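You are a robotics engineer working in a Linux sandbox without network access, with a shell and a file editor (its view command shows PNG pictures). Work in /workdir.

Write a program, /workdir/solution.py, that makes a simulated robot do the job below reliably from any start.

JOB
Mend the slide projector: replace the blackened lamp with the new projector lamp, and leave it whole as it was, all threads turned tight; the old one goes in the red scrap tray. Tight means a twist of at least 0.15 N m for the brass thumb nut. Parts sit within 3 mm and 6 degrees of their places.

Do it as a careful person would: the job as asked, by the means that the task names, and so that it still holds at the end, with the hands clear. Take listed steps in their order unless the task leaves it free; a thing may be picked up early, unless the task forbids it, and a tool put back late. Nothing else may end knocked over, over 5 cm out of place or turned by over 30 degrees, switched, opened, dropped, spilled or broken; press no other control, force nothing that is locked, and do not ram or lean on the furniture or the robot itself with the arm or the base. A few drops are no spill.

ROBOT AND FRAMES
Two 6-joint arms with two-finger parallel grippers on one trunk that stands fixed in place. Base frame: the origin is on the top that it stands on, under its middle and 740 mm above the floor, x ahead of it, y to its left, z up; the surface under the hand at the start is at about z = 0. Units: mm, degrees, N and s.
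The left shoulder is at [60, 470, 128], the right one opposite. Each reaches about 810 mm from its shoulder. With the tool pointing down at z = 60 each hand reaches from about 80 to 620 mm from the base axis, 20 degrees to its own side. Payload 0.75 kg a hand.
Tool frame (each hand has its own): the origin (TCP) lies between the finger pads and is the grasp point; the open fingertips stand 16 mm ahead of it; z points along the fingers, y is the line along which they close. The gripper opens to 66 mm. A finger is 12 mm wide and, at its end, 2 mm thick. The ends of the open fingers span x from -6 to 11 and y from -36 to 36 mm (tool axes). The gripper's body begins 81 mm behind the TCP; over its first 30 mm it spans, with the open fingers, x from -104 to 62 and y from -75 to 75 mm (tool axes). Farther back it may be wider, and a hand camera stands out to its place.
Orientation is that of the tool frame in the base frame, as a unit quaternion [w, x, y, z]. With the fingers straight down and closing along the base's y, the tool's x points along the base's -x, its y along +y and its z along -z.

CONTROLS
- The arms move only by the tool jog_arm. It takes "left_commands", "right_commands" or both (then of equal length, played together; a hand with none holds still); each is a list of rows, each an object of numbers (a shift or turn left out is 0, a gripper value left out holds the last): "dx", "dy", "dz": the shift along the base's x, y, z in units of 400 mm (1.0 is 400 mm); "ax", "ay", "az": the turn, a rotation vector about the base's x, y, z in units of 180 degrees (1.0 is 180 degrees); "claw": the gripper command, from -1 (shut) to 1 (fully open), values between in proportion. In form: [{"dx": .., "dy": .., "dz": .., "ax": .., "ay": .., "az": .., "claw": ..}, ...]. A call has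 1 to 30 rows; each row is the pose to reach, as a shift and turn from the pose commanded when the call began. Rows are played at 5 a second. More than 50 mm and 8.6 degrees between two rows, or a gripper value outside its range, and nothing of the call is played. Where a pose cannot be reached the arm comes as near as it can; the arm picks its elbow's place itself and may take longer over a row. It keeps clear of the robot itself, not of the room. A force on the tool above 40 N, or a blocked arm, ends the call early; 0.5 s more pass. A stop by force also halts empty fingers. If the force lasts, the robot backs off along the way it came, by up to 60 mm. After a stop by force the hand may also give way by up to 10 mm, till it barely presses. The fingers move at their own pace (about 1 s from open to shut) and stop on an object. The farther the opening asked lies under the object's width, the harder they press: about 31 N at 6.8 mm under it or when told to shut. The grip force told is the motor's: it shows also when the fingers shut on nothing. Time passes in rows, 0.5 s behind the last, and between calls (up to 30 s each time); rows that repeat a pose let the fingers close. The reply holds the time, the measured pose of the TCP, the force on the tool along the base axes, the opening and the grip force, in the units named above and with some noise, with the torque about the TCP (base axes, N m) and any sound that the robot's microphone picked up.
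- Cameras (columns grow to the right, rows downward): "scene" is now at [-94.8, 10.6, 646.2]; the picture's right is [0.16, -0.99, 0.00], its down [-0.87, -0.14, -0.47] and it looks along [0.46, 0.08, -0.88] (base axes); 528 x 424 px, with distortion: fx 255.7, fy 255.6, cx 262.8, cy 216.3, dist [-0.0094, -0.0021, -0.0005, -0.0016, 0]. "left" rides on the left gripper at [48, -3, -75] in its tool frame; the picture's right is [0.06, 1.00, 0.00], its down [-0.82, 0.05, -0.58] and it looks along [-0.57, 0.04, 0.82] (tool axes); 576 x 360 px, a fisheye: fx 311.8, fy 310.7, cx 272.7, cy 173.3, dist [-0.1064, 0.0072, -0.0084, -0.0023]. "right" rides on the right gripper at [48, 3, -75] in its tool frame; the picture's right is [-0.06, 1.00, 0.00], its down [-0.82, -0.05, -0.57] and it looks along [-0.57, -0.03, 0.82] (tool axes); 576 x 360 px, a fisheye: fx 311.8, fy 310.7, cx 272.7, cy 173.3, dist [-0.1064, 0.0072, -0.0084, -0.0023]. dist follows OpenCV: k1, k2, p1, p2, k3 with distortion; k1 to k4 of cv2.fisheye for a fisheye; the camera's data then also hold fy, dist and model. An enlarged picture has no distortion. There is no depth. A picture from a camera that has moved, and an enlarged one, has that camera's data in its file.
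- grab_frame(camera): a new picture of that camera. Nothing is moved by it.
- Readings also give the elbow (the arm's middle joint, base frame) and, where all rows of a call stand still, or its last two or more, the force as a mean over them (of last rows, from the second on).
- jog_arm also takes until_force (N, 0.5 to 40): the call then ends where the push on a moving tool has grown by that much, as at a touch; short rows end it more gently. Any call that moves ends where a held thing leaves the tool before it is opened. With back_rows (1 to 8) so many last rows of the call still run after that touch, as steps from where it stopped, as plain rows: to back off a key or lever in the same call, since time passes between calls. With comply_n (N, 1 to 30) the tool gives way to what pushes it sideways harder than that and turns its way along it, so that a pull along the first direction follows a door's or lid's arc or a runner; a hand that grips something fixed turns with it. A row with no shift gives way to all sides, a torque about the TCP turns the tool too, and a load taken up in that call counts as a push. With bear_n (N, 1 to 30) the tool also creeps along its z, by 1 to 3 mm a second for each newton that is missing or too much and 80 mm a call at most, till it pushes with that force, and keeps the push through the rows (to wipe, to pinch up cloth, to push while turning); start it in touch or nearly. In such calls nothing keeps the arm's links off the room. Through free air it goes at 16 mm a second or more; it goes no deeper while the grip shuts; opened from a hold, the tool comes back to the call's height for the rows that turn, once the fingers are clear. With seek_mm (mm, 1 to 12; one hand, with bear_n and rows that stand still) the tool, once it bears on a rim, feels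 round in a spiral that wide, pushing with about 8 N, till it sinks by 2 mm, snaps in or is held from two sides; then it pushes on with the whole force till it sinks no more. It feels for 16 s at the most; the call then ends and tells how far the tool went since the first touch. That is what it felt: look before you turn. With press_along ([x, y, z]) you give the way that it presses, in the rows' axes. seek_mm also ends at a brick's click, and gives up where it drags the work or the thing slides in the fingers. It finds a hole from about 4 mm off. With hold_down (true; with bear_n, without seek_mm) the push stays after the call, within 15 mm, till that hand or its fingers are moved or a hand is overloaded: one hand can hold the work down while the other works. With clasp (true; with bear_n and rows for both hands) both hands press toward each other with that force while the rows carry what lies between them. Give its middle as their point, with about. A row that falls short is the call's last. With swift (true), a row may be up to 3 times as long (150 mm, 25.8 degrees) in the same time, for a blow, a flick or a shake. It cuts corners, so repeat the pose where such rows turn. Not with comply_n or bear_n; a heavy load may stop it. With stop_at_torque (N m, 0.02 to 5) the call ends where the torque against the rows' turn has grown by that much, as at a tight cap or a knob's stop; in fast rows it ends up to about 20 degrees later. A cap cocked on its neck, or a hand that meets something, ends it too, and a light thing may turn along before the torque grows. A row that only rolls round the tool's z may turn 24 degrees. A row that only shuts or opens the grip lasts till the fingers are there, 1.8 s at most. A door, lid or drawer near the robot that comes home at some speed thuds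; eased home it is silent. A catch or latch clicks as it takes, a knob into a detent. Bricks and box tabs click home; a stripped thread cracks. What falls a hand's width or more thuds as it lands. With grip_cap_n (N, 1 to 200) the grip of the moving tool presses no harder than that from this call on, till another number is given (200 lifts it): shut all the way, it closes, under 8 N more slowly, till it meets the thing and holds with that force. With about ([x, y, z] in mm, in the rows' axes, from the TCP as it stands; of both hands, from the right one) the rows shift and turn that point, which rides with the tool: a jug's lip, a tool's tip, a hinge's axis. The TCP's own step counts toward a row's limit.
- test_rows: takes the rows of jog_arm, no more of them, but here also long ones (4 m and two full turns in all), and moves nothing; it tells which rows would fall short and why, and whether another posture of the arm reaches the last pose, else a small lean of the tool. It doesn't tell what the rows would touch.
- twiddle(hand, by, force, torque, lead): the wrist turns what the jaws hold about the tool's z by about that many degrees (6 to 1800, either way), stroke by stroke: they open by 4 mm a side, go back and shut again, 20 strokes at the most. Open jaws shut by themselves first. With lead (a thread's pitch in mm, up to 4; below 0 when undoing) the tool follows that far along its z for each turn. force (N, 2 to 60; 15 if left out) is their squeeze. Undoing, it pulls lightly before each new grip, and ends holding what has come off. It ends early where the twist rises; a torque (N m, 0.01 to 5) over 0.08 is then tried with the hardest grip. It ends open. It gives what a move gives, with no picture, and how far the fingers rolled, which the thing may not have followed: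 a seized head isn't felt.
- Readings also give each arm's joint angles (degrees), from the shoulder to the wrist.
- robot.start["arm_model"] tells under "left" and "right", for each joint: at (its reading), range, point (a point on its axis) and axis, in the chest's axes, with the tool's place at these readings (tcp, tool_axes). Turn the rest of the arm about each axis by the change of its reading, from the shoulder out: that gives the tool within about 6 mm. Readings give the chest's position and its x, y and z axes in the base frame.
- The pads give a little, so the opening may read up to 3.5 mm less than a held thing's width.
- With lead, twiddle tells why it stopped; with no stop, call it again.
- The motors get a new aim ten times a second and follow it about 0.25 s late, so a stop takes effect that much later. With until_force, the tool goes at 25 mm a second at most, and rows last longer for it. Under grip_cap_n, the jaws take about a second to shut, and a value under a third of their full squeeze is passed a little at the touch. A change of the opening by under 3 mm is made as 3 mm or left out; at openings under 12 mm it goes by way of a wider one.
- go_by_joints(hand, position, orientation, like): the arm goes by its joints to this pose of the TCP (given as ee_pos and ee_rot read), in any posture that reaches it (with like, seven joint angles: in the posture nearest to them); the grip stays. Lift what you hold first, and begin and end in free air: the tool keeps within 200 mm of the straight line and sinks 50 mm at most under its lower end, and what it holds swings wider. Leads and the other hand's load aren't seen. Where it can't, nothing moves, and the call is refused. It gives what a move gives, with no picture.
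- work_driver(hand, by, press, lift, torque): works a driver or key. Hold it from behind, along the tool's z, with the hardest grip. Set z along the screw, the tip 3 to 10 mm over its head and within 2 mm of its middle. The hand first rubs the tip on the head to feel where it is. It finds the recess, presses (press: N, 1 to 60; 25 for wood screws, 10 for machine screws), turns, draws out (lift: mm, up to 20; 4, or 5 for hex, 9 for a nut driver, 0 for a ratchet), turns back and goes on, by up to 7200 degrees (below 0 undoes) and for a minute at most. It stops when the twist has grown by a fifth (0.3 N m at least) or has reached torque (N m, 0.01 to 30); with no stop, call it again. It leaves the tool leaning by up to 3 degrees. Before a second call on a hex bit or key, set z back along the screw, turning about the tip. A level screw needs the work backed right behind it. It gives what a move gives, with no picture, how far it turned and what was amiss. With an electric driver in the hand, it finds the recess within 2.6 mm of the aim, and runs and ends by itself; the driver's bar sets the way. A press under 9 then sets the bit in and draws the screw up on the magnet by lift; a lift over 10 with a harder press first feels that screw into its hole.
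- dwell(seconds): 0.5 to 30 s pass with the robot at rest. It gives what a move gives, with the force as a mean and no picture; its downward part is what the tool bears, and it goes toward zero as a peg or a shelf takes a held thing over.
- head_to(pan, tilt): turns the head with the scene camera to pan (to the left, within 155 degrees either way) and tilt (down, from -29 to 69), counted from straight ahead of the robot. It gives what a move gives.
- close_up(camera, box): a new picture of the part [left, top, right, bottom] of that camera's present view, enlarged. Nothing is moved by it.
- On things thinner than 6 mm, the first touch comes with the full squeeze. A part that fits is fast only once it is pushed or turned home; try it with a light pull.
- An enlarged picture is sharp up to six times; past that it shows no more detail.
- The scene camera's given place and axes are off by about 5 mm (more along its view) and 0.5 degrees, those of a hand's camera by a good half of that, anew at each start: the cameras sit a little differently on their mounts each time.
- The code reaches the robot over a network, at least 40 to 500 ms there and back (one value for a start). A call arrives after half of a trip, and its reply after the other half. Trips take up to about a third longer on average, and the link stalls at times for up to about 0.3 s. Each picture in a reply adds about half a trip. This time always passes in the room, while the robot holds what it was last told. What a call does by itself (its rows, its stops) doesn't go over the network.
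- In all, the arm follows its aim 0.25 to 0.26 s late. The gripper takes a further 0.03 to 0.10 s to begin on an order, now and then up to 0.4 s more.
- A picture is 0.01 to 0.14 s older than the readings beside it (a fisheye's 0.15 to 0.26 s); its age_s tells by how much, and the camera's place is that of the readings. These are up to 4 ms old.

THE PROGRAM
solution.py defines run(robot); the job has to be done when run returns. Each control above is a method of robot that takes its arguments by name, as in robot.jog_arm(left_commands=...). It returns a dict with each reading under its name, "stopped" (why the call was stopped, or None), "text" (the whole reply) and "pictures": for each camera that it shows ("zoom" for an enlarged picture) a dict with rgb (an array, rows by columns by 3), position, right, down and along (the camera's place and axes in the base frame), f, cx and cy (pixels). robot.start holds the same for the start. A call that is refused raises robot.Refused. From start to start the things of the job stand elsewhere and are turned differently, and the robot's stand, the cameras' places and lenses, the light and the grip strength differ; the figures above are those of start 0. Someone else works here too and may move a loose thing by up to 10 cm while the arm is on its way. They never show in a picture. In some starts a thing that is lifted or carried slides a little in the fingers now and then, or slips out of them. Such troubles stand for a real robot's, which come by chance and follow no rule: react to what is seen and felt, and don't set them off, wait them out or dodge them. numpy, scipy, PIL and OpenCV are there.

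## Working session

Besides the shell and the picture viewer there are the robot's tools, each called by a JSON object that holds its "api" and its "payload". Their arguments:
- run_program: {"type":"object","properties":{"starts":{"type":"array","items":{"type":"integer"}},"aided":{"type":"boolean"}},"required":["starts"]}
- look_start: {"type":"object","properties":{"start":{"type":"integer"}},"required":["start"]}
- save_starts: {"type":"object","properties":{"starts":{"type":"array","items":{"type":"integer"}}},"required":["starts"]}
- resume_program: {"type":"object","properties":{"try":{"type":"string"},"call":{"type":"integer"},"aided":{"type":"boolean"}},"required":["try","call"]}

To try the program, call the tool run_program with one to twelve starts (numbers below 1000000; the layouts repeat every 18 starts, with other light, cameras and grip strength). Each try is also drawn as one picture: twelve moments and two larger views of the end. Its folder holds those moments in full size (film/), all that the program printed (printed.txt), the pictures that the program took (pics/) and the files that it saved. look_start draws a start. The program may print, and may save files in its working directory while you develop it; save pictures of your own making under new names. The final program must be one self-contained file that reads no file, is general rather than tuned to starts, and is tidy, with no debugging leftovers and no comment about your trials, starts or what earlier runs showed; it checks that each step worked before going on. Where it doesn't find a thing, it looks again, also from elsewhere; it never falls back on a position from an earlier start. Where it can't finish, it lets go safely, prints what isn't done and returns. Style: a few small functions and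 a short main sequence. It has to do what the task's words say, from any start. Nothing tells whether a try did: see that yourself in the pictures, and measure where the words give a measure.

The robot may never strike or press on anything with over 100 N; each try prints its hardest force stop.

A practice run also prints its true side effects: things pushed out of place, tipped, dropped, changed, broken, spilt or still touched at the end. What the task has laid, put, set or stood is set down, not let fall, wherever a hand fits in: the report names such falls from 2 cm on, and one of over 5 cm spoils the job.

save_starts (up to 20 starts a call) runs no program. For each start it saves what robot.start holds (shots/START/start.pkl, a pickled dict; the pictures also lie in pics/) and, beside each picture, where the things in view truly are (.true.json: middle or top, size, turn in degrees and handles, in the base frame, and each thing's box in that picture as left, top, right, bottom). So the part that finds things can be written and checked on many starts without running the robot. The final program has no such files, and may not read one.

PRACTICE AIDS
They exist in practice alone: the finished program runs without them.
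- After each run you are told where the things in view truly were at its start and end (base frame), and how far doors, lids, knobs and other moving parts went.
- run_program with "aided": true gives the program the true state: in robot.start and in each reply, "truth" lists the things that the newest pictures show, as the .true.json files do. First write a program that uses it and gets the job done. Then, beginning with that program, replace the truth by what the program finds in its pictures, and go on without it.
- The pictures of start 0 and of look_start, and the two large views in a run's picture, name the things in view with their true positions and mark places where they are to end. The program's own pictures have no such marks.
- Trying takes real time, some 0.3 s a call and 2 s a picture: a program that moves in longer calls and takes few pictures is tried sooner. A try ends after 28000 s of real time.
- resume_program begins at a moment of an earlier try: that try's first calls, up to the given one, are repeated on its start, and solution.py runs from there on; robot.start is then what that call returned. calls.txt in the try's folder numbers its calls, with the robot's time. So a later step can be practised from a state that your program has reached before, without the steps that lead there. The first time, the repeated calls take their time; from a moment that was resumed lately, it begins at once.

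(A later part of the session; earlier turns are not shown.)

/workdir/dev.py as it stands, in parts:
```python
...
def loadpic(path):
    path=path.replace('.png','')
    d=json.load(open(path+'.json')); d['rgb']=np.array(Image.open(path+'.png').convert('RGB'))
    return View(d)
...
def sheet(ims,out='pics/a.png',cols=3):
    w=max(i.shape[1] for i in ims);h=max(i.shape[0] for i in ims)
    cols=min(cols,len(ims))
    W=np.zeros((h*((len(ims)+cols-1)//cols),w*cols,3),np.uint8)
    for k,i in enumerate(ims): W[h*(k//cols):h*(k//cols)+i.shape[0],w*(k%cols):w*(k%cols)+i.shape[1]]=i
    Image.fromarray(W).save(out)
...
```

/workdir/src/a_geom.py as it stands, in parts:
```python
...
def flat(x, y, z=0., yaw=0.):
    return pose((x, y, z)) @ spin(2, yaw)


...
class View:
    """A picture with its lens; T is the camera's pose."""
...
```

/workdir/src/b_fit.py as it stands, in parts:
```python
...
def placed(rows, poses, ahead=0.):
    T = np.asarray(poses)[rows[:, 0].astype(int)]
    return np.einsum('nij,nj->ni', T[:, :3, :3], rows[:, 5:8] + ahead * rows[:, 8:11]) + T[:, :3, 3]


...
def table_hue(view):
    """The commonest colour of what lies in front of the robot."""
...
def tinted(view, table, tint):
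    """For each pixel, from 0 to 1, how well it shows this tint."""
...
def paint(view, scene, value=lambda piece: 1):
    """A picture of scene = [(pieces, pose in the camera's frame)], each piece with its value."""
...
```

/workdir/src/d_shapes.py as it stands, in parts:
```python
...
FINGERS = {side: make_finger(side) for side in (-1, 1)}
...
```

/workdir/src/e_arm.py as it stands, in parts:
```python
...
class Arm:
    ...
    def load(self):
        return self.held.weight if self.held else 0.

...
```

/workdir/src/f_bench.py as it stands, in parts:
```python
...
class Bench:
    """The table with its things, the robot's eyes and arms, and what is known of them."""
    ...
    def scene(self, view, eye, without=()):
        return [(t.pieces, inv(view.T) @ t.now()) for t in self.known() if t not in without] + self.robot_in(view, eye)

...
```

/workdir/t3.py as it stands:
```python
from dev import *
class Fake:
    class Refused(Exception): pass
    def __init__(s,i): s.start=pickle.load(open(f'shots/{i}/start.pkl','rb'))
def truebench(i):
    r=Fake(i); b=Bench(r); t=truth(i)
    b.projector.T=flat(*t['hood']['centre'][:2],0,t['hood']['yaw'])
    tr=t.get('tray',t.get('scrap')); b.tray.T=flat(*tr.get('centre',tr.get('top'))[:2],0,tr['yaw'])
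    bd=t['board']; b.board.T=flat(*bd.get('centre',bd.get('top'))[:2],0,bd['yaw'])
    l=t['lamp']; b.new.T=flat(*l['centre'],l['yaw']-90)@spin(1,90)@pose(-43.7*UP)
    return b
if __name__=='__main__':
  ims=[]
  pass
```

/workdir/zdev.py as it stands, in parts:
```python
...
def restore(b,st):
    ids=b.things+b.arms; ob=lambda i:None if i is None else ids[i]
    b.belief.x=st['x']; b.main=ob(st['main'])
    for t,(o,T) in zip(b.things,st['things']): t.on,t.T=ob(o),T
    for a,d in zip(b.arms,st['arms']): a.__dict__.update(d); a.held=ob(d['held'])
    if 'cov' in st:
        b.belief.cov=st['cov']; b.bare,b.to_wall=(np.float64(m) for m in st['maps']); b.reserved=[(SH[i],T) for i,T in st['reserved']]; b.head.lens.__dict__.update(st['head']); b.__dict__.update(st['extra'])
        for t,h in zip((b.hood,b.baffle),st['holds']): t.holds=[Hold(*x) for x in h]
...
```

```bash
cd /workdir; cat src/g_moves.py src/i_main.py; cat zdev.py mk.py lg.sh fits.py
```

```text
# ---------------------------------------------------------------- moving about

REST = np.array([0., -25, 92, 0, 108, 0])
LIFTS = ((0, 0), (10, -4), (20, -8), (32, -8), (40, 15), (55, 25))      # shoulder back, elbow folded


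def between(a, b):
    return np.linspace(a, b, int(np.abs((b - a) * (1, 1, 1, 0.6, 0.6, 0.3)).max() / 3) + 2)


def swing(bench, arm, end):
    """To these joint angles, by the lowest way that is clear."""
    lift = lambda q, back, fold: np.clip(q + (0, -back, fold, 0, back - fold, 0), *(arm.chain.range + (3, -3)).T) if back else q
    ups = [[lift(q, *l) for l in LIFTS] for q in (arm.q, end)]
    leg = lru_cache()(lambda k, i: bench.room(arm, between(ups[k][0], ups[k][i])))
    enough, ways = min(8, leg(0, 0), leg(1, 0)) - 1, []
    for i, j in sorted(product(range(len(LIFTS)), repeat=2), key=sum):
        room = min(leg(0, i), leg(1, j))
        if room > min(enough, 0) - 4:
            ways.append((min(room, bench.room(arm, between(ups[0][i], ups[1][j]))), i, j))
            if ways[-1][0] >= enough:
                break
    room, i, j = max(ways, key=lambda w: w[0])
    if room < min(enough, 0) - 4:
        raise Trouble('the %s arm has no clear way' % arm.side)
    for q in [ups[0][i]] * (i > 0) + [ups[1][j]] * (j > 0) + [end]:
        arm.swing(q)


def reach(bench, arm, goal, q):
    """To a pose and its posture: straight if it is near."""
    way = gap(arm.now(), goal)
    if norm(way[:3]) < 60 and norm(way[3:]) < 12:
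        arm.go(goal, 15)
    else:
        swing(bench, arm, q)


def rest(bench, arm):
    if np.abs(arm.q - REST).max() > 8:
        swing(bench, arm, REST)


def choose(options, rate, what):
    """The first option with room to spare, else the roomiest. rate(option) gives (room, postures) or None."""
    rated = []
    for option in options:
        rating = rate(option)
        if rating is not None:
            rated.append((rating[0], option, rating[1]))
            if rating[0] >= 0:
                break
    if not rated or max(r[0] for r in rated) < -4:
        raise Trouble('there is no room to ' + what)
    return max(rated, key=lambda r: r[0])[1:]


def rate_path(bench, arm, goals, width=None, skip=(), other=None):
    """Room along tool poses from the innermost to the outermost; at that one, the things in skip count too."""
    qs = arm.postures(goals)
    if qs is None:
        return None
    path = np.vstack([np.linspace(a, b, 3, endpoint=False) for a, b in zip(qs, qs[1:])] + [qs[-1:]])
    return min(bench.room(arm, path, width, skip, other), bench.room(arm, qs[-1], width, (), other)), qs


def facing(arm, point, roll, tilt, far):
    """A tool pose from which the camera sees the point from so far, just clear of the fingers."""
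    ahead = arm.mount[:3, 3] + far * unit(arm.mount[:3, 2] - 0.08 * arm.mount[:3, 1])
    return flat(*point, bearing(point - arm.chain.shoulder)) @ spin(1, -tilt) @ spin(2, roll) @ DOWN @ pose(-ahead)


def peer(bench, arm, point, far, rolls=(0, -60, 60, -120, 120), least=0):
    """Bring the camera to bear on a point."""
    def rate(T):
        q = arm.posture(T)
        return None if q is None else (bench.room(arm, q) - 15, q)
    views = [facing(arm, point, roll, tilt, far + more) for more in (0, 40, 80, 130) for tilt in range(least, 60, 12) for roll in rolls]
    swing(bench, arm, choose(views, rate, 'look')[1])


# ---------------------------------------------------------------- getting to know the bench

def nearest_arm(bench, point):
    return min(bench.arms, key=lambda arm: norm((point - arm.chain.shoulder)[:2]))


def find(bench, thing, arm=None):
    """Find a thing that is on the table: from where the hand is, from the head, and then from elsewhere."""
    near = thing.middle() if thing.T is not None else None
    if arm and not arm.held and bench.spot(arm, thing, near):
        return
    for arm in bench.arms:
        rest(bench, arm)
    if bench.spot(bench.head, thing):
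        return
    places = [t.middle() for t in (thing, bench.board, bench.projector) if t.T is not None]
    for place in places + [np.array([x, y, 0.]) for x in (300, 120) for y in (-250, 250)]:
        arm = nearest_arm(bench, place)
        for rolls in ((0, -40, 40), (100, -100, 140, -140)):
            try:
                rest(bench, bench.other(arm))
                peer(bench, arm, place * (1, 1, 0), 300, rolls)
            except Trouble:
                continue
            if not arm.held and bench.spot(arm, thing):
                return
    raise Trouble('the %s is not to be found' % thing.name)


def calibrate(bench, arm):
    """Look at the projector from several sides, to learn where hand and camera truly are."""
    arm.jaws(30)
    bench.sight_fingers(arm)
    arm.jaws(66)
    views = [((0, 30), 0, 290, 7.), ((80, 50), 0, 220, 5.), ((0, 30), 24, 220, 3.), ((-80, -50), 0, 220, 3.), ((130, -130, 0), 0, 220, 3.)]
    for rolls, least, far, doubt in views:
        peer(bench, arm, apply(bench.projector.now(), (20, 0, 130)), far, rolls, least)
        bench.sight(arm, doubt=doubt, radius=0.4 * far)
    rest(bench, arm)


def survey(bench):
    """Find the projector, measure all cameras against it, and then find the rest."""
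    head = bench.head
    for arm in bench.arms:
        rest(bench, arm)
    view = head.wide()
    if not bench.spot(head, bench.projector, view=view):
        find(bench, bench.projector)
    bench.sight(head, doubt=4., radius=140)
    bench.map_table(view)
    bench.main = nearest_arm(bench, bench.hood.middle())
    for arm in (bench.main, bench.other(bench.main)):
        calibrate(bench, arm)
    view = head.wide()
    missing = [t for t in (bench.tray, bench.board, bench.new) if not bench.spot(head, t, view=view)]
    bench.map_table(view)
    for thing in missing:
        if thing is not bench.board:
            find(bench, thing)


# ---------------------------------------------------------------- the job

def prepare(bench):
    survey(bench)
    for part in (bench.hood, bench.baffle):
        part.holds = [hold for hold in part.holds if bench.main.postures(
            [raised(part.now() @ hold.T, h) for h in (0, CLEAR + 5 - part.seat[2, 3])]) is not None]
    reserve(bench)


def take_off(bench, part):
    arm = bench.main
    if part.on is bench.projector:
        unscrew(bench, arm, part) if part in bench.nuts else pick(bench, arm, part)
    if part.on is arm:
        park(bench, arm)


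def throw_out(bench, lamp):
    if lamp.on is bench.projector:
        pick(bench, bench.main, lamp)
    elif lamp.on is None:
        pick(bench, nearest_arm(bench, lamp.middle()), lamp)
    scrap(bench)
    bench.reserved = []


def put_on(bench, part):
    arm = bench.main
    rest(bench, bench.other(arm))
    if part.on is not bench.projector:
        fetch(bench, part)
    elif part not in bench.nuts:
        pick(bench, arm, part)
    screw_on(bench, arm, part) if part in bench.nuts else seat(bench, arm)
    far, turn = misfit(bench, arm, part)
    if far > 2.4 or turn > 4:
        raise Trouble('the %s does not sit right' % part.name)


def finish(bench):
    for arm in bench.arms:
        rest(bench, arm)


def steps_of(bench):
    covers = [*bench.nuts, bench.hood, bench.baffle, bench.chimney]
    return ([('look round', prepare, ())] + [('take off the ' + p.name, take_off, (p,)) for p in covers] +
            [('scrap the old lamp', throw_out, (bench.old,))] +
            [('fit the ' + p.name, put_on, (p,)) for p in [bench.new] + covers[::-1]] + [('draw back', finish, ())])


def recover(bench):
    """After a trouble: draw back the hands that hold nothing."""
    for arm in bench.arms:
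        if not arm.held and np.abs(arm.q - REST).max() > 8:
            arm.jaws(min(max(arm.width + 10, 30), 66))
            arm.go(backed(arm.now(), 30), 10)


def attempt(bench, step, things, tries=4):
    for left in range(tries, 0, -1):
        try:
            if left < tries:
                recover(bench)
            return step(bench, *things)
        except (Trouble, bench.robot.Refused) as trouble:
            print('Trouble:', trouble)
            if left == 1:
                raise


def run(robot):
    bench = Bench(robot)
    steps = steps_of(bench)
    for i, (_, step, things) in enumerate(steps):
        try:
            attempt(bench, step, things)
        except (Trouble, robot.Refused):
            print('Not done:', ', '.join(what for what, _, _ in steps[i:]))
            return
    print('Done.')


# ================= development wrapper (not part of the final program)
import pickle, builtins, base64, zlib, sys, time, traceback, os
np.set_printoptions(precision=2,suppress=True,linewidth=250)
LOG=open('log.txt','w'); D=dict(t=0,b=None,n=0,truth=None,fits=[],cpu=0)
_print=builtins.print
def log(*a): _print(*a,file=LOG,flush=True)
def print(*a): log('PRINT',*a); (None if a and a[0]=='lag' else _print(*a))
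def who(k=2):
    f=sys._getframe(k); n=[]
    while f and len(n)<3:
        c=f.f_code.co_name
        if c not in('<lambda>','<listcomp>','<genexpr>','rows','call','attempt','run','w_fit','w_sight','w_look'): n.append(c)
        f=f.f_back
    return '<'.join(n)
class Proxy:
    def __init__(s,r,start): s.r=r; s.start=start; s.Refused=r.Refused
    def __getattr__(s,name):
        def f(**kw):
            try: r=getattr(s.r,name)(**kw)
            except s.Refused as e: log('REFUSED',name,e,who()); raise
            D['t']=r.get('time_s',D['t']); D['r']=r; D['n']+=1
            if r.get('truth'): D['truth']=r['truth']
            return r
        return f
_call=Arm.call
def call(a,name,**kw):
    out=_call(a,name,**kw); r=D['r']; h=a.side; b=D['b']; T=a.now()
    if b.projector.T is not None and norm((T[:3,3]-b.projector.T[:3,3])[:2])<75: T=inv(b.projector.T)@T; tag='P'
    else: tag='B'
    extra=[l for l in r['text'].split('\n') if l and not l.startswith(('left_','right_','chest','head','time_s','left joints','right joints','truth'))]
    log(f"{r['time_s']:.1f} {h[0]} {who()} {tag}{T[:3,3].round(1)} ln{np.degrees(T[:2,2]).round(1)} j6 {a.q[5]:.0f} lag{gap(a.read,a.aim)[[0,1,2,5]].round(1)} F{r[h+'_force']} Mz{r[h+'_ft_torque'][2]} w{a.width}/{r[h+'_finger_force']}",out or '',extra or '')
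    return out
Arm.call=call
def overlay(view,things,used):
    im=view.rgb.copy(); rows=outline(view,things,used,6)
    if len(rows):
        cols=[(255,0,255),(255,255,0),(0,255,255),(255,60,60),(80,255,80),(255,255,255)]
        for r,p in zip(rows,view.pixels(placed(rows,[T for _,T in things]))): cv2.circle(im,(int(p[0]*16),int(p[1]*16)),12,cols[int(r[0])%6],-1,cv2.LINE_AA,4)
    return im
def keep(view,things,used,text):
    k=len(D['fits']); D['fits'].append(0)
    if OPT.get('pics',1):
        im=overlay(view,things,used); cv2.putText(im,f'{k} '+text,(4,16),0,.55,(255,255,0),2); D.setdefault('ims',[]).append(cv2.imencode('.jpg',im[...,::-1],[1,85])[1].tobytes())
    return k
def tr(t):
    key={'projector':'slide','hood':'hood','heat baffle':'baffle','chimney':'chimney','new lamp':'new','old lamp':'blackened','scrap tray':'tray','lamp board':'board','thumb nut':'nut'}[t.name]
    c=[np.array(x['centre'])-t.middle() for x in D['truth'] or [] if key in x['name'] and 'centre' in x]
    return ('err',min(c,key=norm).round(1)) if c else ''
_fit=Bench.fit
def w_fit(b,view,eye,loose,*a,**k):
    t0=time.process_time(); out=_fit(b,view,eye,loose,*a,**k); fit,share,poses=out; names=[t.name for t in loose]
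    n=keep(view,fit.scenes(fit.x)[0],range(len(loose)),f'{names[0]} {share:.2f}')
    if OPT.get('raw'): D.setdefault('raw',{})[n]=dict(view={k:v for k,v in view.__dict__.items() if k not in('tones','hues','pose')},eye=eye.side,state=state(b,False))
    x=fit.x.reshape(-1,6)
    log(f"  FIT{n} {eye.side[0]} {who()} {share:.2f} n{len(fit.off)} {time.process_time()-t0:.1f}s",'cam '+str(x[0].round(1)) if norm(x[0])>.02 else '',*[f"| {t.name} {fit.share(i,2):.2f} {x[i+1].round(1)}" for i,t in enumerate(loose) if norm(x[i+1])>.02])
    return out
Bench.fit=w_fit
_look=Bench.look
def w_look(b,eye,t,*a,**k):
    s=_look(b,eye,t,*a,**k); log('   ->',t.name,t.middle().round(1),'axis',t.now()[:3,2].round(2),'yaw',round(bearing(t.now()[:,0])),*(('inhand',apply(inv(t.T),TIPS).round(1),inv(t.T)[:3,2].round(3)) if isinstance(t.on,Arm) else ()),*tr(t)); return s
Bench.look=w_look
_sf=Bench.sight_fingers
def w_sf(b,arm):
    F=[]; oi=Fit.__init__
    def init(f,*a,**k): oi(f,*a,**k); F.append(f)
    Fit.__init__=init
    try: _sf(b,arm)
    finally: Fit.__init__=oi
    f=max(F,key=lambda f:f.share(px=2)); n=''; log(f'  FIT{n} fingers',[round(g.share(px=2),2) for g in F],f.x,np.sqrt(np.diag(f.cov)))
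Bench.sight_fingers=w_sf
_cal=calibrate
def calibrate(b,arm): _cal(b,arm); x=b.belief[arm.side]; log('CAL',arm.side,x[:6],x[24:30],x[30:],b.projector.T[:2,3],bearing(b.projector.T[:,0]),*tr(b.hood))
_mis=misfit
def misfit(b,arm,p): r=_mis(b,arm,p); log('MISFIT',p.name,np.round(r,1),gap(p.seat,p.T)); return r
SH=[FINGERS[-1],FINGERS[1],HAND,FOREARM,UPPER_ARM]
def bare(v): return {k:(x if k!='rgb' else None) for k,x in v.__dict__.items() if k not in('tones','hues','pose')}
def state(b,full=True):
    ids=b.things+b.arms; ix=lambda o:None if o is None else ids.index(o)
    st=dict(x=b.belief.x.copy(),things=[(ix(t.on),t.T) for t in b.things],main=ix(getattr(b,'main',None)),
      arms=[dict({n:getattr(a,n) for n in('mount','aim','sag','play','span','q','read','width')},held=ix(a.held)) for a in b.arms])
    if full:
        s=b.robot.start; start={k:v for k,v in s.items() if k not in('pictures','truth')}; start['pictures']={k:dict(p,rgb=np.zeros(p['rgb'].shape[:2]+(0,),np.uint8)) for k,p in s['pictures'].items()}
        st.update(start=start,cov=b.belief.cov.copy(),holds=[[tuple(h) for h in t.holds] for t in (b.hood,b.baffle)],maps=(None if b.bare is None else np.float16(b.bare),None if b.bare is None else np.float16(b.to_wall)),reserved=[(SH.index(s),T) for s,T in b.reserved],head=bare(b.head.lens),
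          extra={k:v for k,v in b.__dict__.items() if isinstance(v,(int,float,bool))})
    return st
def restore(b,st):
    ids=b.things+b.arms; ob=lambda i:None if i is None else ids[i]
    b.belief.x=st['x']; b.main=ob(st['main'])
    for t,(o,T) in zip(b.things,st['things']): t.on,t.T=ob(o),T
    for a,d in zip(b.arms,st['arms']): a.__dict__.update(d); a.held=ob(d['held'])
    if 'cov' in st:
        b.belief.cov=st['cov']; b.bare,b.to_wall=(np.float64(m) for m in st['maps']); b.reserved=[(SH[i],T) for i,T in st['reserved']]; b.head.lens.__dict__.update(st['head']); b.__dict__.update(st['extra'])
        for t,h in zip((b.hood,b.baffle),st['holds']): t.holds=[Hold(*x) for x in h]
def flush():
    pickle.dump(D.get('ims',[]),open('ims.pkl','wb'))
    if 'raw' in D: pickle.dump(D['raw'],open('raw.pkl','wb'))
_steps=steps_of; _Bench=Bench; _attempt=attempt; _run=run
def attempt(b,step,things,**k):
    i=D['i']=D['i']+1; log(f'===== STEP {i}',step.__name__,[t.name for t in things],'t',D['t'],'cpu',round(time.process_time()))
    try: _attempt(b,step,things,**dict(k,**({'tries':OPT['tries']} if 'tries' in OPT else {})))
    except BaseException: log(traceback.format_exc()); raise
    finally: flush()
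    b.robot.dwell(seconds=.5) if OPT.get('mark',0) else None
    D.setdefault('states',{})[i]=(D['n'],state(b)); pickle.dump(D['states'],open('states.pkl','wb')); log('CHECKPOINT',i,'calls',D['n'])
def run(robot):
    global Bench,steps_of
    st=pickle.loads(zlib.decompress(base64.b64decode(OPT['state']))) if 'state' in OPT else None
    first=OPT.get('first',0); D['i']=first-1; D['n']=OPT.get('calls',0)
    def make(r):
        b=D['b']=_Bench(r)
        if st: restore(b,st)
        return b
    Bench=make; steps_of=lambda b:_steps(b)[first:OPT.get('last',99)+1]
    try: _run(Proxy(robot,st['start'] if st else robot.start))
    finally: flush(); log('END t',D['t'],'cpu',round(time.process_time()))
"""mk.py [key=value ...] [from=RUN:STEP] [x=extra.py] -> solution.py with the development wrapper;  mk.py final"""
import sys,glob,pickle,base64,zlib
src=''.join(open(f).read() for f in sorted(glob.glob('/workdir/src/[a-y]_*.py')))
if sys.argv[1:]==['final']: open('/workdir/solution.py','w').write(src); sys.exit()
opt={}; extra=''
for a in sys.argv[1:]:
    k,v=a.split('=')
    if k=='from':
        run,step=v.split(':'); n,st=pickle.load(open(glob.glob(f'/workdir/runs/{run}*/states.pkl')[0],'rb'))[int(step)]
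        opt.update(state=base64.b64encode(zlib.compress(pickle.dumps(st))).decode(),first=int(step)+1,calls=n); print('resume',glob.glob(f'/workdir/runs/{run}*')[0],'call',n)
    elif k=='x': extra=open(v).read()
    else: opt[k]=int(v)
open('/workdir/solution.py','w').write(src+extra+'\nOPT=%r\n'%opt+open('/workdir/zdev.py').read())
#!/bin/bash
# lg.sh RUN pattern [width]
for d in /workdir/runs/$1*; do echo "## $d"; grep -v '^  File\|^    [a-z~^]\|^      ' $d/log.txt | grep -- "$2" | cut -c1-${3:-200}; done
"""fits.py RUN scale cols i j k.. | a-b  -> pics/a.png"""
import sys,pickle,glob,cv2,numpy as np
ims=pickle.load(open(glob.glob(f'/workdir/runs/{sys.argv[1]}*/ims.pkl')[0],'rb')); sc=float(sys.argv[2]); cols=int(sys.argv[3]); ix=[]
for a in sys.argv[4:]: ix+=list(range(int(a.split('-')[0]),min(int(a.split('-')[-1])+1,len(ims))))
I=[cv2.resize(cv2.imdecode(np.frombuffer(ims[i],np.uint8),1),None,fx=sc,fy=sc,interpolation=cv2.INTER_AREA) for i in ix]
w=max(i.shape[1] for i in I);h=max(i.shape[0] for i in I); cols=min(cols,len(I)); W=np.zeros((h*((len(I)+cols-1)//cols),w*cols,3),np.uint8)
for k,i in enumerate(I): W[h*(k//cols):h*(k//cols)+i.shape[0],w*(k%cols):w*(k%cols)+i.shape[1]]=i
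cv2.imwrite('/workdir/pics/a.png',W)
```

```bash
cd /workdir; cat src/h_handle.py; cat dev.py
```

```text
# ---------------------------------------------------------------- taking and putting

GAP = 14        # how much wider than a thing the jaws open
CLEAR = 186     # the height at which a part is clear of the projector's posts


def turned(holds, angles):
    """The holds on a round thing, turned about its axis."""
    return [Hold(spin(2, a) @ hold.T, hold.width) for hold in holds for a in angles]


def by_top(thing):
    """Whether a thing is held along its axis."""
    return abs(thing.T[2, 2]) > 0.7


def square(thing):
    """Count a held round thing's turn anew, so that it is held as by the first of its holds."""
    if not thing.period:
        tool, hold = inv(thing.T), (thing.holds if by_top(thing) else thing.side_holds)[0].T
        axis = 1 if by_top(thing) else 2
        thing.T = thing.T @ spin(2, bearing(tool[:, axis]) - bearing(hold[:, axis]))


def best_hold(bench, arm, thing, holds, lift, at=None, other=None):
    """The first hold with room, and the postures at it and 26 and 60 mm before it."""
    def rate(hold):
        tool = (thing.now() if at is None else at) @ hold.T
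        if arm.postures([tool, raised(tool, lift)]) is not None:
            return rate_path(bench, arm, [backed(tool, d) for d in (0, 26, 60)], hold.width + GAP, [thing], other)
    return choose(holds, rate, 'take the ' + thing.name)


def holds_for(thing):
    """The ways to take a thing as it stands or lies."""
    if thing.upright():
        return turned(thing.holds, (0, 45, -45) if thing.on is None and not thing.period else (0,))
    return turned(thing.side_holds, bearing(-thing.now()[2]) + np.array([0, 10, -10]))


def measure(bench, arm, thing, doubt):
    """Tells whether the hand's camera sees the thing about where it is thought to be."""
    if thing.on is bench.projector:
        bench.sight(arm, thing)
        return True
    if thing is bench.new and bench.board.T is not None and norm(bench.board.middle() - thing.middle()) < 90:
        bench.look(arm, bench.board, doubt)
    return bench.look(arm, thing, doubt) > SURE


def grip(bench, arm, thing, holds=None, lift=30):
    """Come up to a thing, looking at it on the way, and close the jaws on it."""
    far = 2
    for _ in range(6):
        hold, qs = best_hold(bench, arm, thing, holds or holds_for(thing), lift)
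        before = thing.now()
        arm.jaws(hold.width + GAP)
        reach(bench, arm, backed(before @ hold.T, (0, 26, 60)[far]), qs[far])
        if not measure(bench, arm, thing, 7. if far == 2 else 2.):
            if thing.on is not None:
                raise Trouble('the %s is not to be seen' % thing.name)
            find(bench, thing, arm)
            far = 2
        elif far == 1 and norm(thing.middle() - apply(before, thing.centre)) < 5:
            break
        else:
            far = 1 if norm(thing.middle() - apply(before, thing.centre)) < 25 else 2
    else:
        raise Trouble('the %s does not keep still' % thing.name)
    tool = thing.now() @ hold.T
    arm.settle(backed(tool, 26), 1.)
    if arm.feel(tool, tool[:3, 2], 4, step=9) > 3:
        raise Trouble('the fingers met something at the ' + thing.name)
    arm.settle(tool, 1., tries=2)
    arm.grasp(thing, hold.width)
    square(thing)


def pick(bench, arm, thing):
    lift = CLEAR - thing.seat[2, 3] if thing.on is bench.projector else 30
    grip(bench, arm, thing, lift=lift)
    lift_out(bench, arm, lift)


def lift_out(bench, arm, lift):
    tool = arm.now()
    arm.go(raised(tool, 9), 3)
    arm.settle(raised(tool, 9), 1., tries=3)
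    arm.go(raised(tool, lift), 8)
    if arm.now()[2, 3] < tool[2, 3] + lift - 8:
        raise Trouble('the %s does not come free' % arm.held.name)
    bench.look(arm, arm.held, 1.)


def let_go(arm, onto):
    thing = arm.release(onto)
    arm.jaws(arm.span + GAP)
    arm.go(backed(arm.now(), 40), 12)
    return thing


def best_place(bench, arm, thing, in_hand, places):
    """The first place with room, and the postures at it and over it."""
    def rate(place):
        tool = place @ inv(in_hand)
        down = rate_path(bench, arm, [tool, raised(tool, 45)], skip=[thing], width=arm.span if arm.held else 32)
        if down and down[0] > -4:
            away = rate_path(bench, arm, [tool, backed(tool, 60)], (arm.span if arm.held else 32) + GAP, [thing])
            return away and (min(down[0], away[0]), down[1])
    return choose(places, rate, 'put the %s down' % thing.name)


def put(bench, arm, places, beyond=16):
    """Set what the arm holds down at the first of the places that has room."""
    thing = arm.held
    place, qs = best_place(bench, arm, thing, thing.T, places)
    swing(bench, arm, qs[-1])
    bench.look(arm, thing, 1.)
    tool = place @ inv(thing.T)
    arm.go(raised(tool, 14), 10)
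    arm.adapt()
    arm.feel(tool, -UP, 3, beyond)
    arm.go(raised(arm.now(), -0.5))
    let_go(arm, None)
    if bench.look(arm, thing, 4.) < SURE:
        find(bench, thing, arm)


def parking(bench, arm, near, others=()):
    """Poses for the held thing on the bare table, clear of everything, the nearest first; the others must reach them too."""
    thing = arm.held
    rest = np.eye(4) if by_top(thing) else thing.rests[-1]
    cells = np.argwhere(bench.bare[::2, ::2] > np.sort(thing.size)[1] / 2 + 8) * 2 * CELL + CORNER
    out = np.array([np.linalg.norm(cells - a.chain.shoulder[:2], axis=1) for a in (arm, *others)])
    cost = np.linalg.norm(cells - near[:2], axis=1) + 3 * np.maximum(out.max(0) - 440, 0) + 3 * np.maximum(240 - out[0], 0)
    shapes = bench.obstacles(arm) + bench.reserved
    cost += 4 * np.maximum(np.sort(thing.size)[1] / 2 + 60 - bench.clearance(np.c_[cells, np.full(len(cells), 5)], shapes), 0)
    rest = pose(-apply(rest, thing.centre) * (1, 1, 0)) @ rest
    yaw = bearing(thing.now()[:, 1]) - 90 - bearing(thing.middle() - arm.chain.shoulder)
    for cell in cells[np.argsort(cost)][np.sort(cost) < 900]:
        for turn in (0, 45, -45, 90, -90, 135, -135, 180):
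            place = flat(*cell, 0, yaw + turn + bearing(cell - arm.chain.shoulder[:2])) @ rest
            room = bench.clearance(apply(place, thing.skin), shapes).min()
            if room > 22:
                yield place
            elif room < 8:
                break


def park(bench, arm):
    put(bench, arm, parking(bench, arm, bench.projector.now()[:3, 3]))


def hand_over(bench, giver, holds):
    """Pass a round thing to the other arm; one of the two holds it by its top, the other by its side."""
    thing, taker = giver.held, bench.other(giver)
    top_turns, side_turns = np.array([0, 180, 90, -90, 45, -45, 135, -135]) - 70, (0, 25, -25)
    upper, turns, holds = (giver, top_turns, turned(holds, side_turns)) if by_top(thing) else (taker, side_turns, turned(holds, top_turns))

    def rate(at):
        for turn in turns:
            tool = at @ spin(2, turn) @ inv(thing.T)
            mine = rate_path(bench, giver, [backed(tool, 40), tool], other=[])
            if mine and mine[0] > 10:
                try:
                    hold, qs = best_hold(bench, taker, thing, holds, 0, at, giver.shapes(mine[1][-1]))
                except Trouble:
                    continue
                return bench.room(giver, mine[1], giver.span + GAP, [thing], taker.shapes(qs[0], hold.width)), mine[1]

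    spots = [np.array(p, float) for p in product((260, 330, 190), (0, 70, -70), (290, 340))]
    meetings = [flat(*p, bearing(upper.chain.shoulder - p)) @ spin(1, lean) @ pose(-50 * UP) for lean in (45, 30, 60) for p in spots]
    rest(bench, taker)
    at, qs = choose(meetings, rate, 'pass the %s on' % thing.name)
    swing(bench, giver, qs[-1])
    bench.look(giver, thing, 1.)
    thing.T = thing.T @ spin(2, bearing((inv(thing.now()) @ at)[:, 0]))
    grip(bench, taker, thing, holds, 0)
    giver.held = None
    giver.jaws(giver.span + GAP)
    giver.go(backed(giver.now(), 45), 12)
    rest(bench, giver)
    bench.look(taker, thing, 1.)


def can_take(bench, arm, thing):
    try:
        return best_hold(bench, arm, thing, holds_for(thing), 30, other=[])
    except Trouble:
        return None


def fetch(bench, thing):
    """Get a thing from the table into the main arm's hand, held by its top."""
    main, helper = bench.main, bench.other(bench.main)
    for _ in range(6):
        if thing.on is main and by_top(thing):
            return
        if thing.on is helper and not by_top(thing) and apply(inv(thing.T), TIPS)[2] < 0.56 * thing.size[2]:
            hand_over(bench, helper, thing.holds[:1])
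        elif thing.on is not None:
            arm = thing.on
            put(bench, arm, parking(bench, arm, np.array([300, 0]), [main, helper]))
            rest(bench, arm)
        else:
            arm = main if thing.upright() else helper
            arm = arm if can_take(bench, arm, thing) else bench.other(arm)
            rest(bench, bench.other(arm))
            pick(bench, arm, thing)
    raise Trouble('the %s does not get into the hand' % thing.name)


def tray_places(bench, lamp, in_hand, leans):
    """Poses of a lamp that touches the tray's floor, its top raised by one of these angles and the jaws level."""
    for lean, yaw, turn in product(leans, sorted(range(0, 360, 15), key=lambda a: abs(wrap(a, 180))), (90, 270)):
        T = spin(2, yaw) @ spin(1, 90 - lean) @ spin(2, turn - bearing(in_hand[1]))
        peg = -40 * unit(T[:3, 2] * (1, 1, 0))
        yield bench.tray.now() @ pose(peg + (3 - apply(T, lamp.corners)[:, 2].min()) * UP) @ T


LEANS = (25, 33, 41)


def reserve(bench):
    """Keep the room free that the hands will need at the tray and at the new lamp."""
    arm, in_hand, qs = bench.main, inv(bench.old.holds[0].T), []
    try:
        qs.append((arm, best_place(bench, arm, bench.old, in_hand, tray_places(bench, bench.old, in_hand, LEANS))[1]))
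    except Trouble:
        pass
    qs += [(arm, taken[1]) for arm in bench.arms for taken in [can_take(bench, arm, bench.new)] if taken][::1]
    bench.reserved = [shape for arm, some in qs for q in some[::len(some) - 1] for shape in arm.shapes(q)[:4]]


def scrap(bench):
    """Lay the old lamp in the tray: leaning, from the main arm, or else lying, from the other one."""
    lamp, tray = bench.old, bench.tray
    arm = lamp.on
    if arm is bench.main and nearest_arm(bench, tray.middle()) is not arm:
        hand_over(bench, arm, lamp.side_holds[:10])
        arm = lamp.on
    peer(bench, arm, tray.middle(), 230)
    if bench.look(arm, tray, 8.) < SURE:
        find(bench, tray, arm)
    put(bench, arm, tray_places(bench, lamp, lamp.T, LEANS if by_top(lamp) else (0,)), 6)


# ---------------------------------------------------------------- fitting parts

SEARCH = [(0, 0), (0, 0), (1.5, 0), (-1.5, 0), (0, 1.5), (0, -1.5)]


def seat_pose(bench, part, turn, height=0.):
    """The tool's pose when the part in its hand is so high over its seat."""
    return raised(bench.projector.now(), height) @ part.seat @ spin(2, turn) @ inv(part.T)


def lower_in(bench, arm, turns):
    """Bring the held part over its seat, and down through all that it must fit. Returns its turn."""
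    part = arm.held
    heights = np.linspace(0, CLEAR - part.seat[2, 3], 3)
    turn, qs = choose(turns, lambda a: rate_path(bench, arm, [seat_pose(bench, part, a, h) for h in heights], None, [part]),
                      'fit the ' + part.name)
    swing(bench, arm, qs[-1])
    for mouth in part.mouths:
        lead = apply(part.T, (0, 0, 0))
        for x, y in SEARCH:
            aim = lambda height: pose((x, y, 0)) @ seat_pose(bench, part, turn, height)
            arm.go(aim(mouth + 6), 6)
            arm.adapt()
            bench.sight(arm)
            arm.settle(aim(mouth + 3), 0.7, lead)
            if arm.feel(aim(mouth - 4), -UP, 3.5, 2, 3) < 1.5:
                break
        else:
            raise Trouble('the %s does not go in' % part.name)
    return turn


def seat(bench, arm):
    part = arm.held
    jaws = bearing(part.T[1])
    turn = lower_in(bench, arm, [0] if part.period else [bearing(hold.T[:, 1]) - jaws for hold in part.holds[:4]])
    arm.go(seat_pose(bench, part, turn, 5), 5)
    arm.feel(seat_pose(bench, part, turn), -UP, part.push, part.push + 2)
    arm.go(raised(arm.now(), -0.5))
    let_go(arm, bench.projector)


def misfit(bench, arm, part):
    """By the camera: how far a part is off its seat, in mm and degrees."""
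    bench.sight(arm, part)
    off = gap(part.seat, part.T)
    return norm(apply(part.T, part.centre) - apply(part.seat, part.centre)), norm(off[3:] * (1, 1, part.period > 0))


# ---------------------------------------------------------------- thumb nuts

NUT_GAP = 33


def strokes(bench, arm, nut):
    """The ends of the widest turn that the wrist has room for over a nut, as turns of the nut's hold."""
    tool = bench.projector.now() @ nut.seat
    hold, q = choose(nut.holds, lambda h: (lambda q: None if q is None else (0, q))(arm.posture(tool @ h.T)), 'turn a nut')
    angles = np.arange(-160, 161, 10)
    free = [bench.room(arm, np.r_[q[:5], a], NUT_GAP, [nut, bench.hood]) > 0 for a in angles]
    label, count = ndimage.label(free)
    run = angles[label == 1 + np.argmax(np.bincount(label, minlength=2)[1:])]
    if len(run) < 7:
        raise Trouble('there is no room to turn a nut')
    return [Hold(hold.T @ spin(2, q[5] - a), hold.width) for a in run[[0, -1]]], float(run[-1] - run[0])


def onto_nut(bench, arm, nut, hold):
    arm.jaws(NUT_GAP)
    above = backed(nut.now() @ hold.T, 30)
    reach(bench, arm, above, arm.posture(above))
    bench.sight(arm, nut)
    nut.T = raised(nut.seat, max(nut.T[2, 3] - nut.seat[2, 3], 0))
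    tool = nut.now() @ hold.T
    arm.settle(backed(tool, 22), 1.)
    if arm.feel(tool, -UP, 4, step=8) > 3:
        raise Trouble('the fingers met something at a nut')


def unscrew(bench, arm, nut):
    (hold, _), sweep = strokes(bench, arm, nut)
    onto_nut(bench, arm, nut, hold)
    for _ in range(int(14 * 360 / sweep)):
        arm.settle(nut.now() @ hold.T, 1., (0, 0, 0), 3)
        arm.roll(-sweep, -sweep / 360, 0, grip_cap_n=nut.squeeze)
        nut.T = raised(nut.T, sweep / 360)
        if nut.T[2, 3] > nut.seat[2, 3] + 6:
            tool, aim = arm.now(), arm.aim
            arm.go(raised(tool, 4))
            if arm.now()[2, 3] > tool[2, 3] + 2:
                nut.T = raised(nut.T, arm.now()[2, 3] - tool[2, 3])
                arm.grasp(nut, hold.width)
                square(nut)
                return lift_out(bench, arm, 25)
            arm.rows([gap(arm.aim, aim)])
        arm.roll(sweep, 0, NUT_GAP)
    raise Trouble('a thumb nut does not come off')


def screw_on(bench, arm, nut):
    (_, hold), sweep = strokes(bench, arm, nut)
    if nut.on is arm:
        turn = lower_in(bench, arm, [bearing(hold.T[:, 1]) - bearing(nut.T[1])])
        arm.feel(seat_pose(bench, nut, turn), -UP, 2, 0, 1.5)
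        arm.release(bench.projector)
    else:
        onto_nut(bench, arm, nut, hold)
    tighten(bench, arm, nut, hold, sweep)


def tighten(bench, arm, nut, hold, sweep):
    for _ in range(int(14 * 360 / sweep)):
        z = arm.now()[2, 3]
        for _ in range(4):
            arm.roll(sweep / 4, sweep / 1440, 0, grip_cap_n=nut.squeeze)
            lag = arm.q[5] - arm.aimed()[5]
            print('lag', lag)
            if lag > 5:
                break
        if lag > 5:
            break
        nut.T = raised(nut.T, -min(sweep / 360, nut.T[2, 3] - nut.seat[2, 3]))
        arm.roll(-sweep, 0, NUT_GAP)
        arm.settle(nut.now() @ hold.T, 1., (0, 0, 0), 3)
    arm.jaws(NUT_GAP)
    arm.go(backed(arm.now(), 35), 12)
import json,pickle,glob,os,sys,time
from PIL import Image
for _f in sorted(glob.glob('/workdir/src/[a-y]_*.py')): exec(compile(open(_f).read(),_f,'exec'))
np.set_printoptions(precision=2,suppress=True,linewidth=200)
def loadpic(path):
    path=path.replace('.png','')
    d=json.load(open(path+'.json')); d['rgb']=np.array(Image.open(path+'.png').convert('RGB'))
    return View(d)
def crop(im,box,scale,grid=20):
    if isinstance(im,str): im=np.array(Image.open(im).convert('RGB'))
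    l,t,r,b=box
    c=cv2.resize(im[t:b,l:r],None,fx=scale,fy=scale,interpolation=cv2.INTER_CUBIC)
    if grid:
      for x in range((l//grid+1)*grid,r,grid):
        X=int((x-l+.5)*scale); cv2.line(c,(X,0),(X,8),(255,255,0),1); cv2.putText(c,str(x),(X-10,20),0,.35,(255,255,0))
      for y in range((t//grid+1)*grid,b,grid):
        Y=int((y-t+.5)*scale); cv2.line(c,(0,Y),(8,Y),(255,255,0),1); cv2.putText(c,str(y),(10,Y+4),0,.35,(255,255,0))
    return c
def overlay(view,things,scale=1.5,step=4,gain=1.0,used=None):
    im=cv2.resize(np.clip(view.rgb*gain,0,255).astype(np.uint8),None,fx=scale,fy=scale,interpolation=cv2.INTER_CUBIC)
    rows=outline(view,things,used if used is not None else range(len(things)),step)
    if len(rows):
      uv=view.pixels(placed(rows,[T for _,T in things]))
      cols=[(255,0,255),(255,255,0),(0,255,255),(255,60,60),(80,255,80),(255,255,255)]
      for r,p in zip(rows,uv):
        p=(p+.5)*scale-.5
        cv2.circle(im,(int(p[0]*16),int(p[1]*16)),10,cols[int(r[0])%6],-1,cv2.LINE_AA,4)
    return im
def sheet(ims,out='pics/a.png',cols=3):
    w=max(i.shape[1] for i in ims);h=max(i.shape[0] for i in ims)
    cols=min(cols,len(ims))
    W=np.zeros((h*((len(ims)+cols-1)//cols),w*cols,3),np.uint8)
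    for k,i in enumerate(ims): W[h*(k//cols):h*(k//cols)+i.shape[0],w*(k%cols):w*(k%cols)+i.shape[1]]=i
    Image.fromarray(W).save(out)
def hit(view,Tc,uv,axis,val):
    """point where pixel's ray meets plane; Tc = camera pose in object frame"""
    r=view.rays(np.array(uv,float))@Tc[:3,:3].T
    t=(val-Tc[axis,3])/r[...,axis]
    return Tc[:3,3]+r*t[...,None]
def loadrun(run,tags=None):
    D=pickle.load(open(f'/workdir/runs/{run}/data.pkl','rb')); out=[]
    for d in D:
        if tags and not d['tag'].startswith(tags): continue
        v=View.__new__(View); v.__dict__=d['view']; v.__dict__.pop('tones',None); out.append(dict(d,view=v))
    return out
def truth(i):
    t={}
    for x in json.load(open(glob.glob(f'/workdir/shots/{i}/pics/*scene.true.json')[0]))['things']:
        n=x['name']; k='tray' if 'tray' in n else 'board' if 'board' in n else 'lamp' if n.startswith('new') else 'hood' if 'hood' in n else 'leaflet' if 'leaflet' in n else n
        t[k]=x
    return t
def yaw_of(T): return bearing(T[:,0])
```

```bash
cd /workdir; ls runs/017_start4 runs/017_start4/pics | head -70; ./lg.sh 017_start4 'FIT\|->\|PRINT' 170 | tail -22; cat t4.py t5.py | head -60
```

```text
runs/017_start4:
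calls.txt
film
film.png
ims.pkl
log.txt
pics
printed.txt
raw.pkl
solution.py

runs/017_start4/pics:
000_left.json
000_left.png
000_right.json
000_right.png
000_scene.json
000_scene.png
002_scene.json
002_scene.png
003_zoom.json
003_zoom.png
004_zoom.json
004_zoom.png
006_zoom.json
006_zoom.png
010_zoom.json
010_zoom.png
012_zoom.json
012_zoom.png
014_zoom.json
014_zoom.png
017_zoom.json
017_zoom.png
019_zoom.json
019_zoom.png
023_zoom.json
023_zoom.png
027_zoom.json
027_zoom.png
029_zoom.json
029_zoom.png
031_zoom.json
031_zoom.png
034_zoom.json
034_zoom.png
036_zoom.json
036_zoom.png
038_scene.json
038_scene.png
039_zoom.json
039_zoom.png
040_zoom.json
040_zoom.png
041_scene.json
041_scene.png
043_left.json
043_left.png
045_left.json
045_left.png
048_left.json
048_left.png
050_left.json
050_left.png
055_right.json
055_right.png
057_right.json
057_right.png
062_left.json
062_left.png
  FIT8 r sight<calibrate<calibrate 0.92 n845 0.1s cam [ 2.  -2.   0.2  0.3 -0.2  0.6] | thumb nut 1.00 [-0.   0.   0.1 -0.  -0.   0. ] | thumb nut 0.97 [-0.1 -0.   0.  -0
  FIT9 r sight<calibrate<calibrate 0.86 n846 0.3s cam [-0.6 -1.1  0.5  0.6  0.5 -0.5] | thumb nut 0.96 [-0.1  0.1  0.2 -0.  -0.   0. ] | thumb nut 0.94 [-0.2  0.1  0.1  0
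  FIT10 r sight<calibrate<calibrate 0.91 n882 0.1s cam [ 2.4  0.6  0.2  0.2 -0.5  0.7] | thumb nut 0.96 [-0.1 -0.   0.1  0.   0.   0. ] | thumb nut 0.96 [-0.   0.   0.1 -
  FIT11 r sight<calibrate<calibrate 0.90 n949 0.1s cam [ 0.7 -0.2 -0.3 -0.3 -0.2  0.5] | thumb nut 0.99 [-0.1  0.   0.1 -0.   0.   0. ] | thumb nut 0.99 [-0.1  0.   0.1  
  FIT12 h look<spot<survey 0.98 n401 0.0s  | scrap tray 1.00 [-0.7  2.3  7.2 -0.1 -0.7  1.4]
   -> scrap tray [  -2.7 -203.2   22.2] axis [-0.01  0.    1.  ] yaw 49
  FIT13 h look<spot<survey 0.27 n394 1.0s  | scrap tray 0.38 [-6.8 -1.7 -3.9  0.4 -0.2  0.3]
   -> scrap tray [  -2.  -205.5   15. ] axis [0. 0. 1.] yaw 168
  FIT14 h look<spot<survey 0.27 n397 1.0s  | scrap tray 0.36 [-7.1 19.7 -2.5 -0.1  0.1 -3.8]
   -> scrap tray [  -4.2 -205.2   15. ] axis [0. 0. 1.] yaw 0
  FIT15 h look<spot<survey 0.25 n399 1.0s  | scrap tray 0.36 [-16.9  11.3  -1.2  -0.5  -0.   -1.4]
   -> scrap tray [  -4.2 -202.9   15. ] axis [0. 0. 1.] yaw 96
  FIT16 h look<spot<survey 0.90 n305 0.1s  | lamp board 0.96 [ 1.5 -6.  -2.1 -0.1 -0.1 -2.9]
   -> lamp board [354.9 225.5   8.3] axis [-0.  0.  1.] yaw 33 err [-2.9  0.5  2.7]
  FIT17 h look<spot<survey 0.71 n303 0.4s  | lamp board 0.75 [ 1.3 -6.1 -1.9 -0.  -0.  -2.9]
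   -> lamp board [354.7 225.4   8.5] axis [-0.  0.  1.] yaw -147 err [-2.7  0.6  2.5]
  FIT18 h look<spot<survey 0.48 n321 1.1s  | lamp board 0.54 [-1.1 -5.   1.2  0.7 -0.9 -8.9]
   -> lamp board [362.8 225.   11.6] axis [-0.02 -0.01  1.  ] yaw 123 err [-10.8   1.   -0.6]
  FIT19 h look<spot<survey 0.44 n316 1.1s  | lamp board 0.49 [ 3.1 -2.3 -1.5 -1.5  1.8 -8.9]
   -> lamp board [363.8 230.   10.4] axis [0. 0. 1.] yaw -48 err [-11.8  -4.    0.6]
PRINT Trouble: the new lamp is not to be found
PRINT Not done: look round
from t3 import *
ims=[]
for i in (1,2,8,12,16,6):
    b=truebench(i); v=b.head.lens; off=hues(v)-table_hue(v)
    ims.append(np.clip(128+off*(500,500,150),0,255).astype(np.uint8))
    print(i,table_hue(v))
sheet(ims,cols=3)
from fake import *
oh=hand_over
def ho(bench,giver,holds):
    H=inv(giver.held.T); print('hand over',giver.side,giver.held.name,'tips',apply(H,TIPS),'z',H[:3,2],'x',H[:3,0])
    return oh(bench,giver,holds)
G['hand_over']=ho
for i in (0,1,13,14,16): dry(i)
```

```bash
cd /workdir; cat t3.py | head -60; cat > off.py <<'E'
"""offline helpers: rebuild a bench from a run"""
from dev import *
OPT={}
import builtins,base64,zlib,traceback
_src=open('/workdir/zdev.py').read()
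exec(_src[_src.index('SH=[FINGERS'):_src.index('def flush')])
class Dummy:
    Refused=KeyError
    def __init__(s,start): s.start=start
def rundir(run): return glob.glob(f'/workdir/runs/{run}*')[0]
def start_of(run):
    n=int(rundir(run).split('start')[1]); p=f'/workdir/shots/{n}/start.pkl'
    if os.path.exists(p): return pickle.load(open(p,'rb'))
    st=pickle.load(open(rundir(run)+'/start.pkl','rb')); return st
def rawbench(run,n,raw={}):
    if run not in raw: raw[run]=pickle.load(open(rundir(run)+'/raw.pkl','rb'))
    r=raw[run][n]; b=Bench(Dummy(start_of(run))); restore(b,r['state'])
    v=View.__new__(View); v.__dict__=dict(r['view'])
    eye={'head':b.head,'left':b.arms[0],'right':b.arms[1]}[r['eye']]
    return b,v,eye
E
cat > t6.py <<'E'
from off import *
b,v,eye=rawbench('017_start4',19)
b.board.T=flat(354.9,225.5,-2,33)
ims=[]
for name in ('038_scene','043_left','048_left'):
    view=loadpic(rundir('017_start4')+'/pics/'+name)
    eye=b.head if 'scene' in name else b.arms[0]
    view=eye.placed(view)
    th=table_hue(view)
    others=b.scene(view,eye,[b.new])
    unk=paint(view,others)
    ims+=[view.rgb,np.dstack([np.uint8(255*tinted(view,th,'brass')),unk*120,np.uint8(255*tinted(view,th,'blue'))])]
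sheet(ims,cols=2)
E
python3 t6.py
```

```text
from dev import *
class Fake:
    class Refused(Exception): pass
    def __init__(s,i): s.start=pickle.load(open(f'shots/{i}/start.pkl','rb'))
def truebench(i):
    r=Fake(i); b=Bench(r); t=truth(i)
    b.projector.T=flat(*t['hood']['centre'][:2],0,t['hood']['yaw'])
    tr=t.get('tray',t.get('scrap')); b.tray.T=flat(*tr.get('centre',tr.get('top'))[:2],0,tr['yaw'])
    bd=t['board']; b.board.T=flat(*bd.get('centre',bd.get('top'))[:2],0,bd['yaw'])
    l=t['lamp']; b.new.T=flat(*l['centre'],l['yaw']-90)@spin(1,90)@pose(-43.7*UP)
    return b
if __name__=='__main__':
  ims=[]
  pass
```

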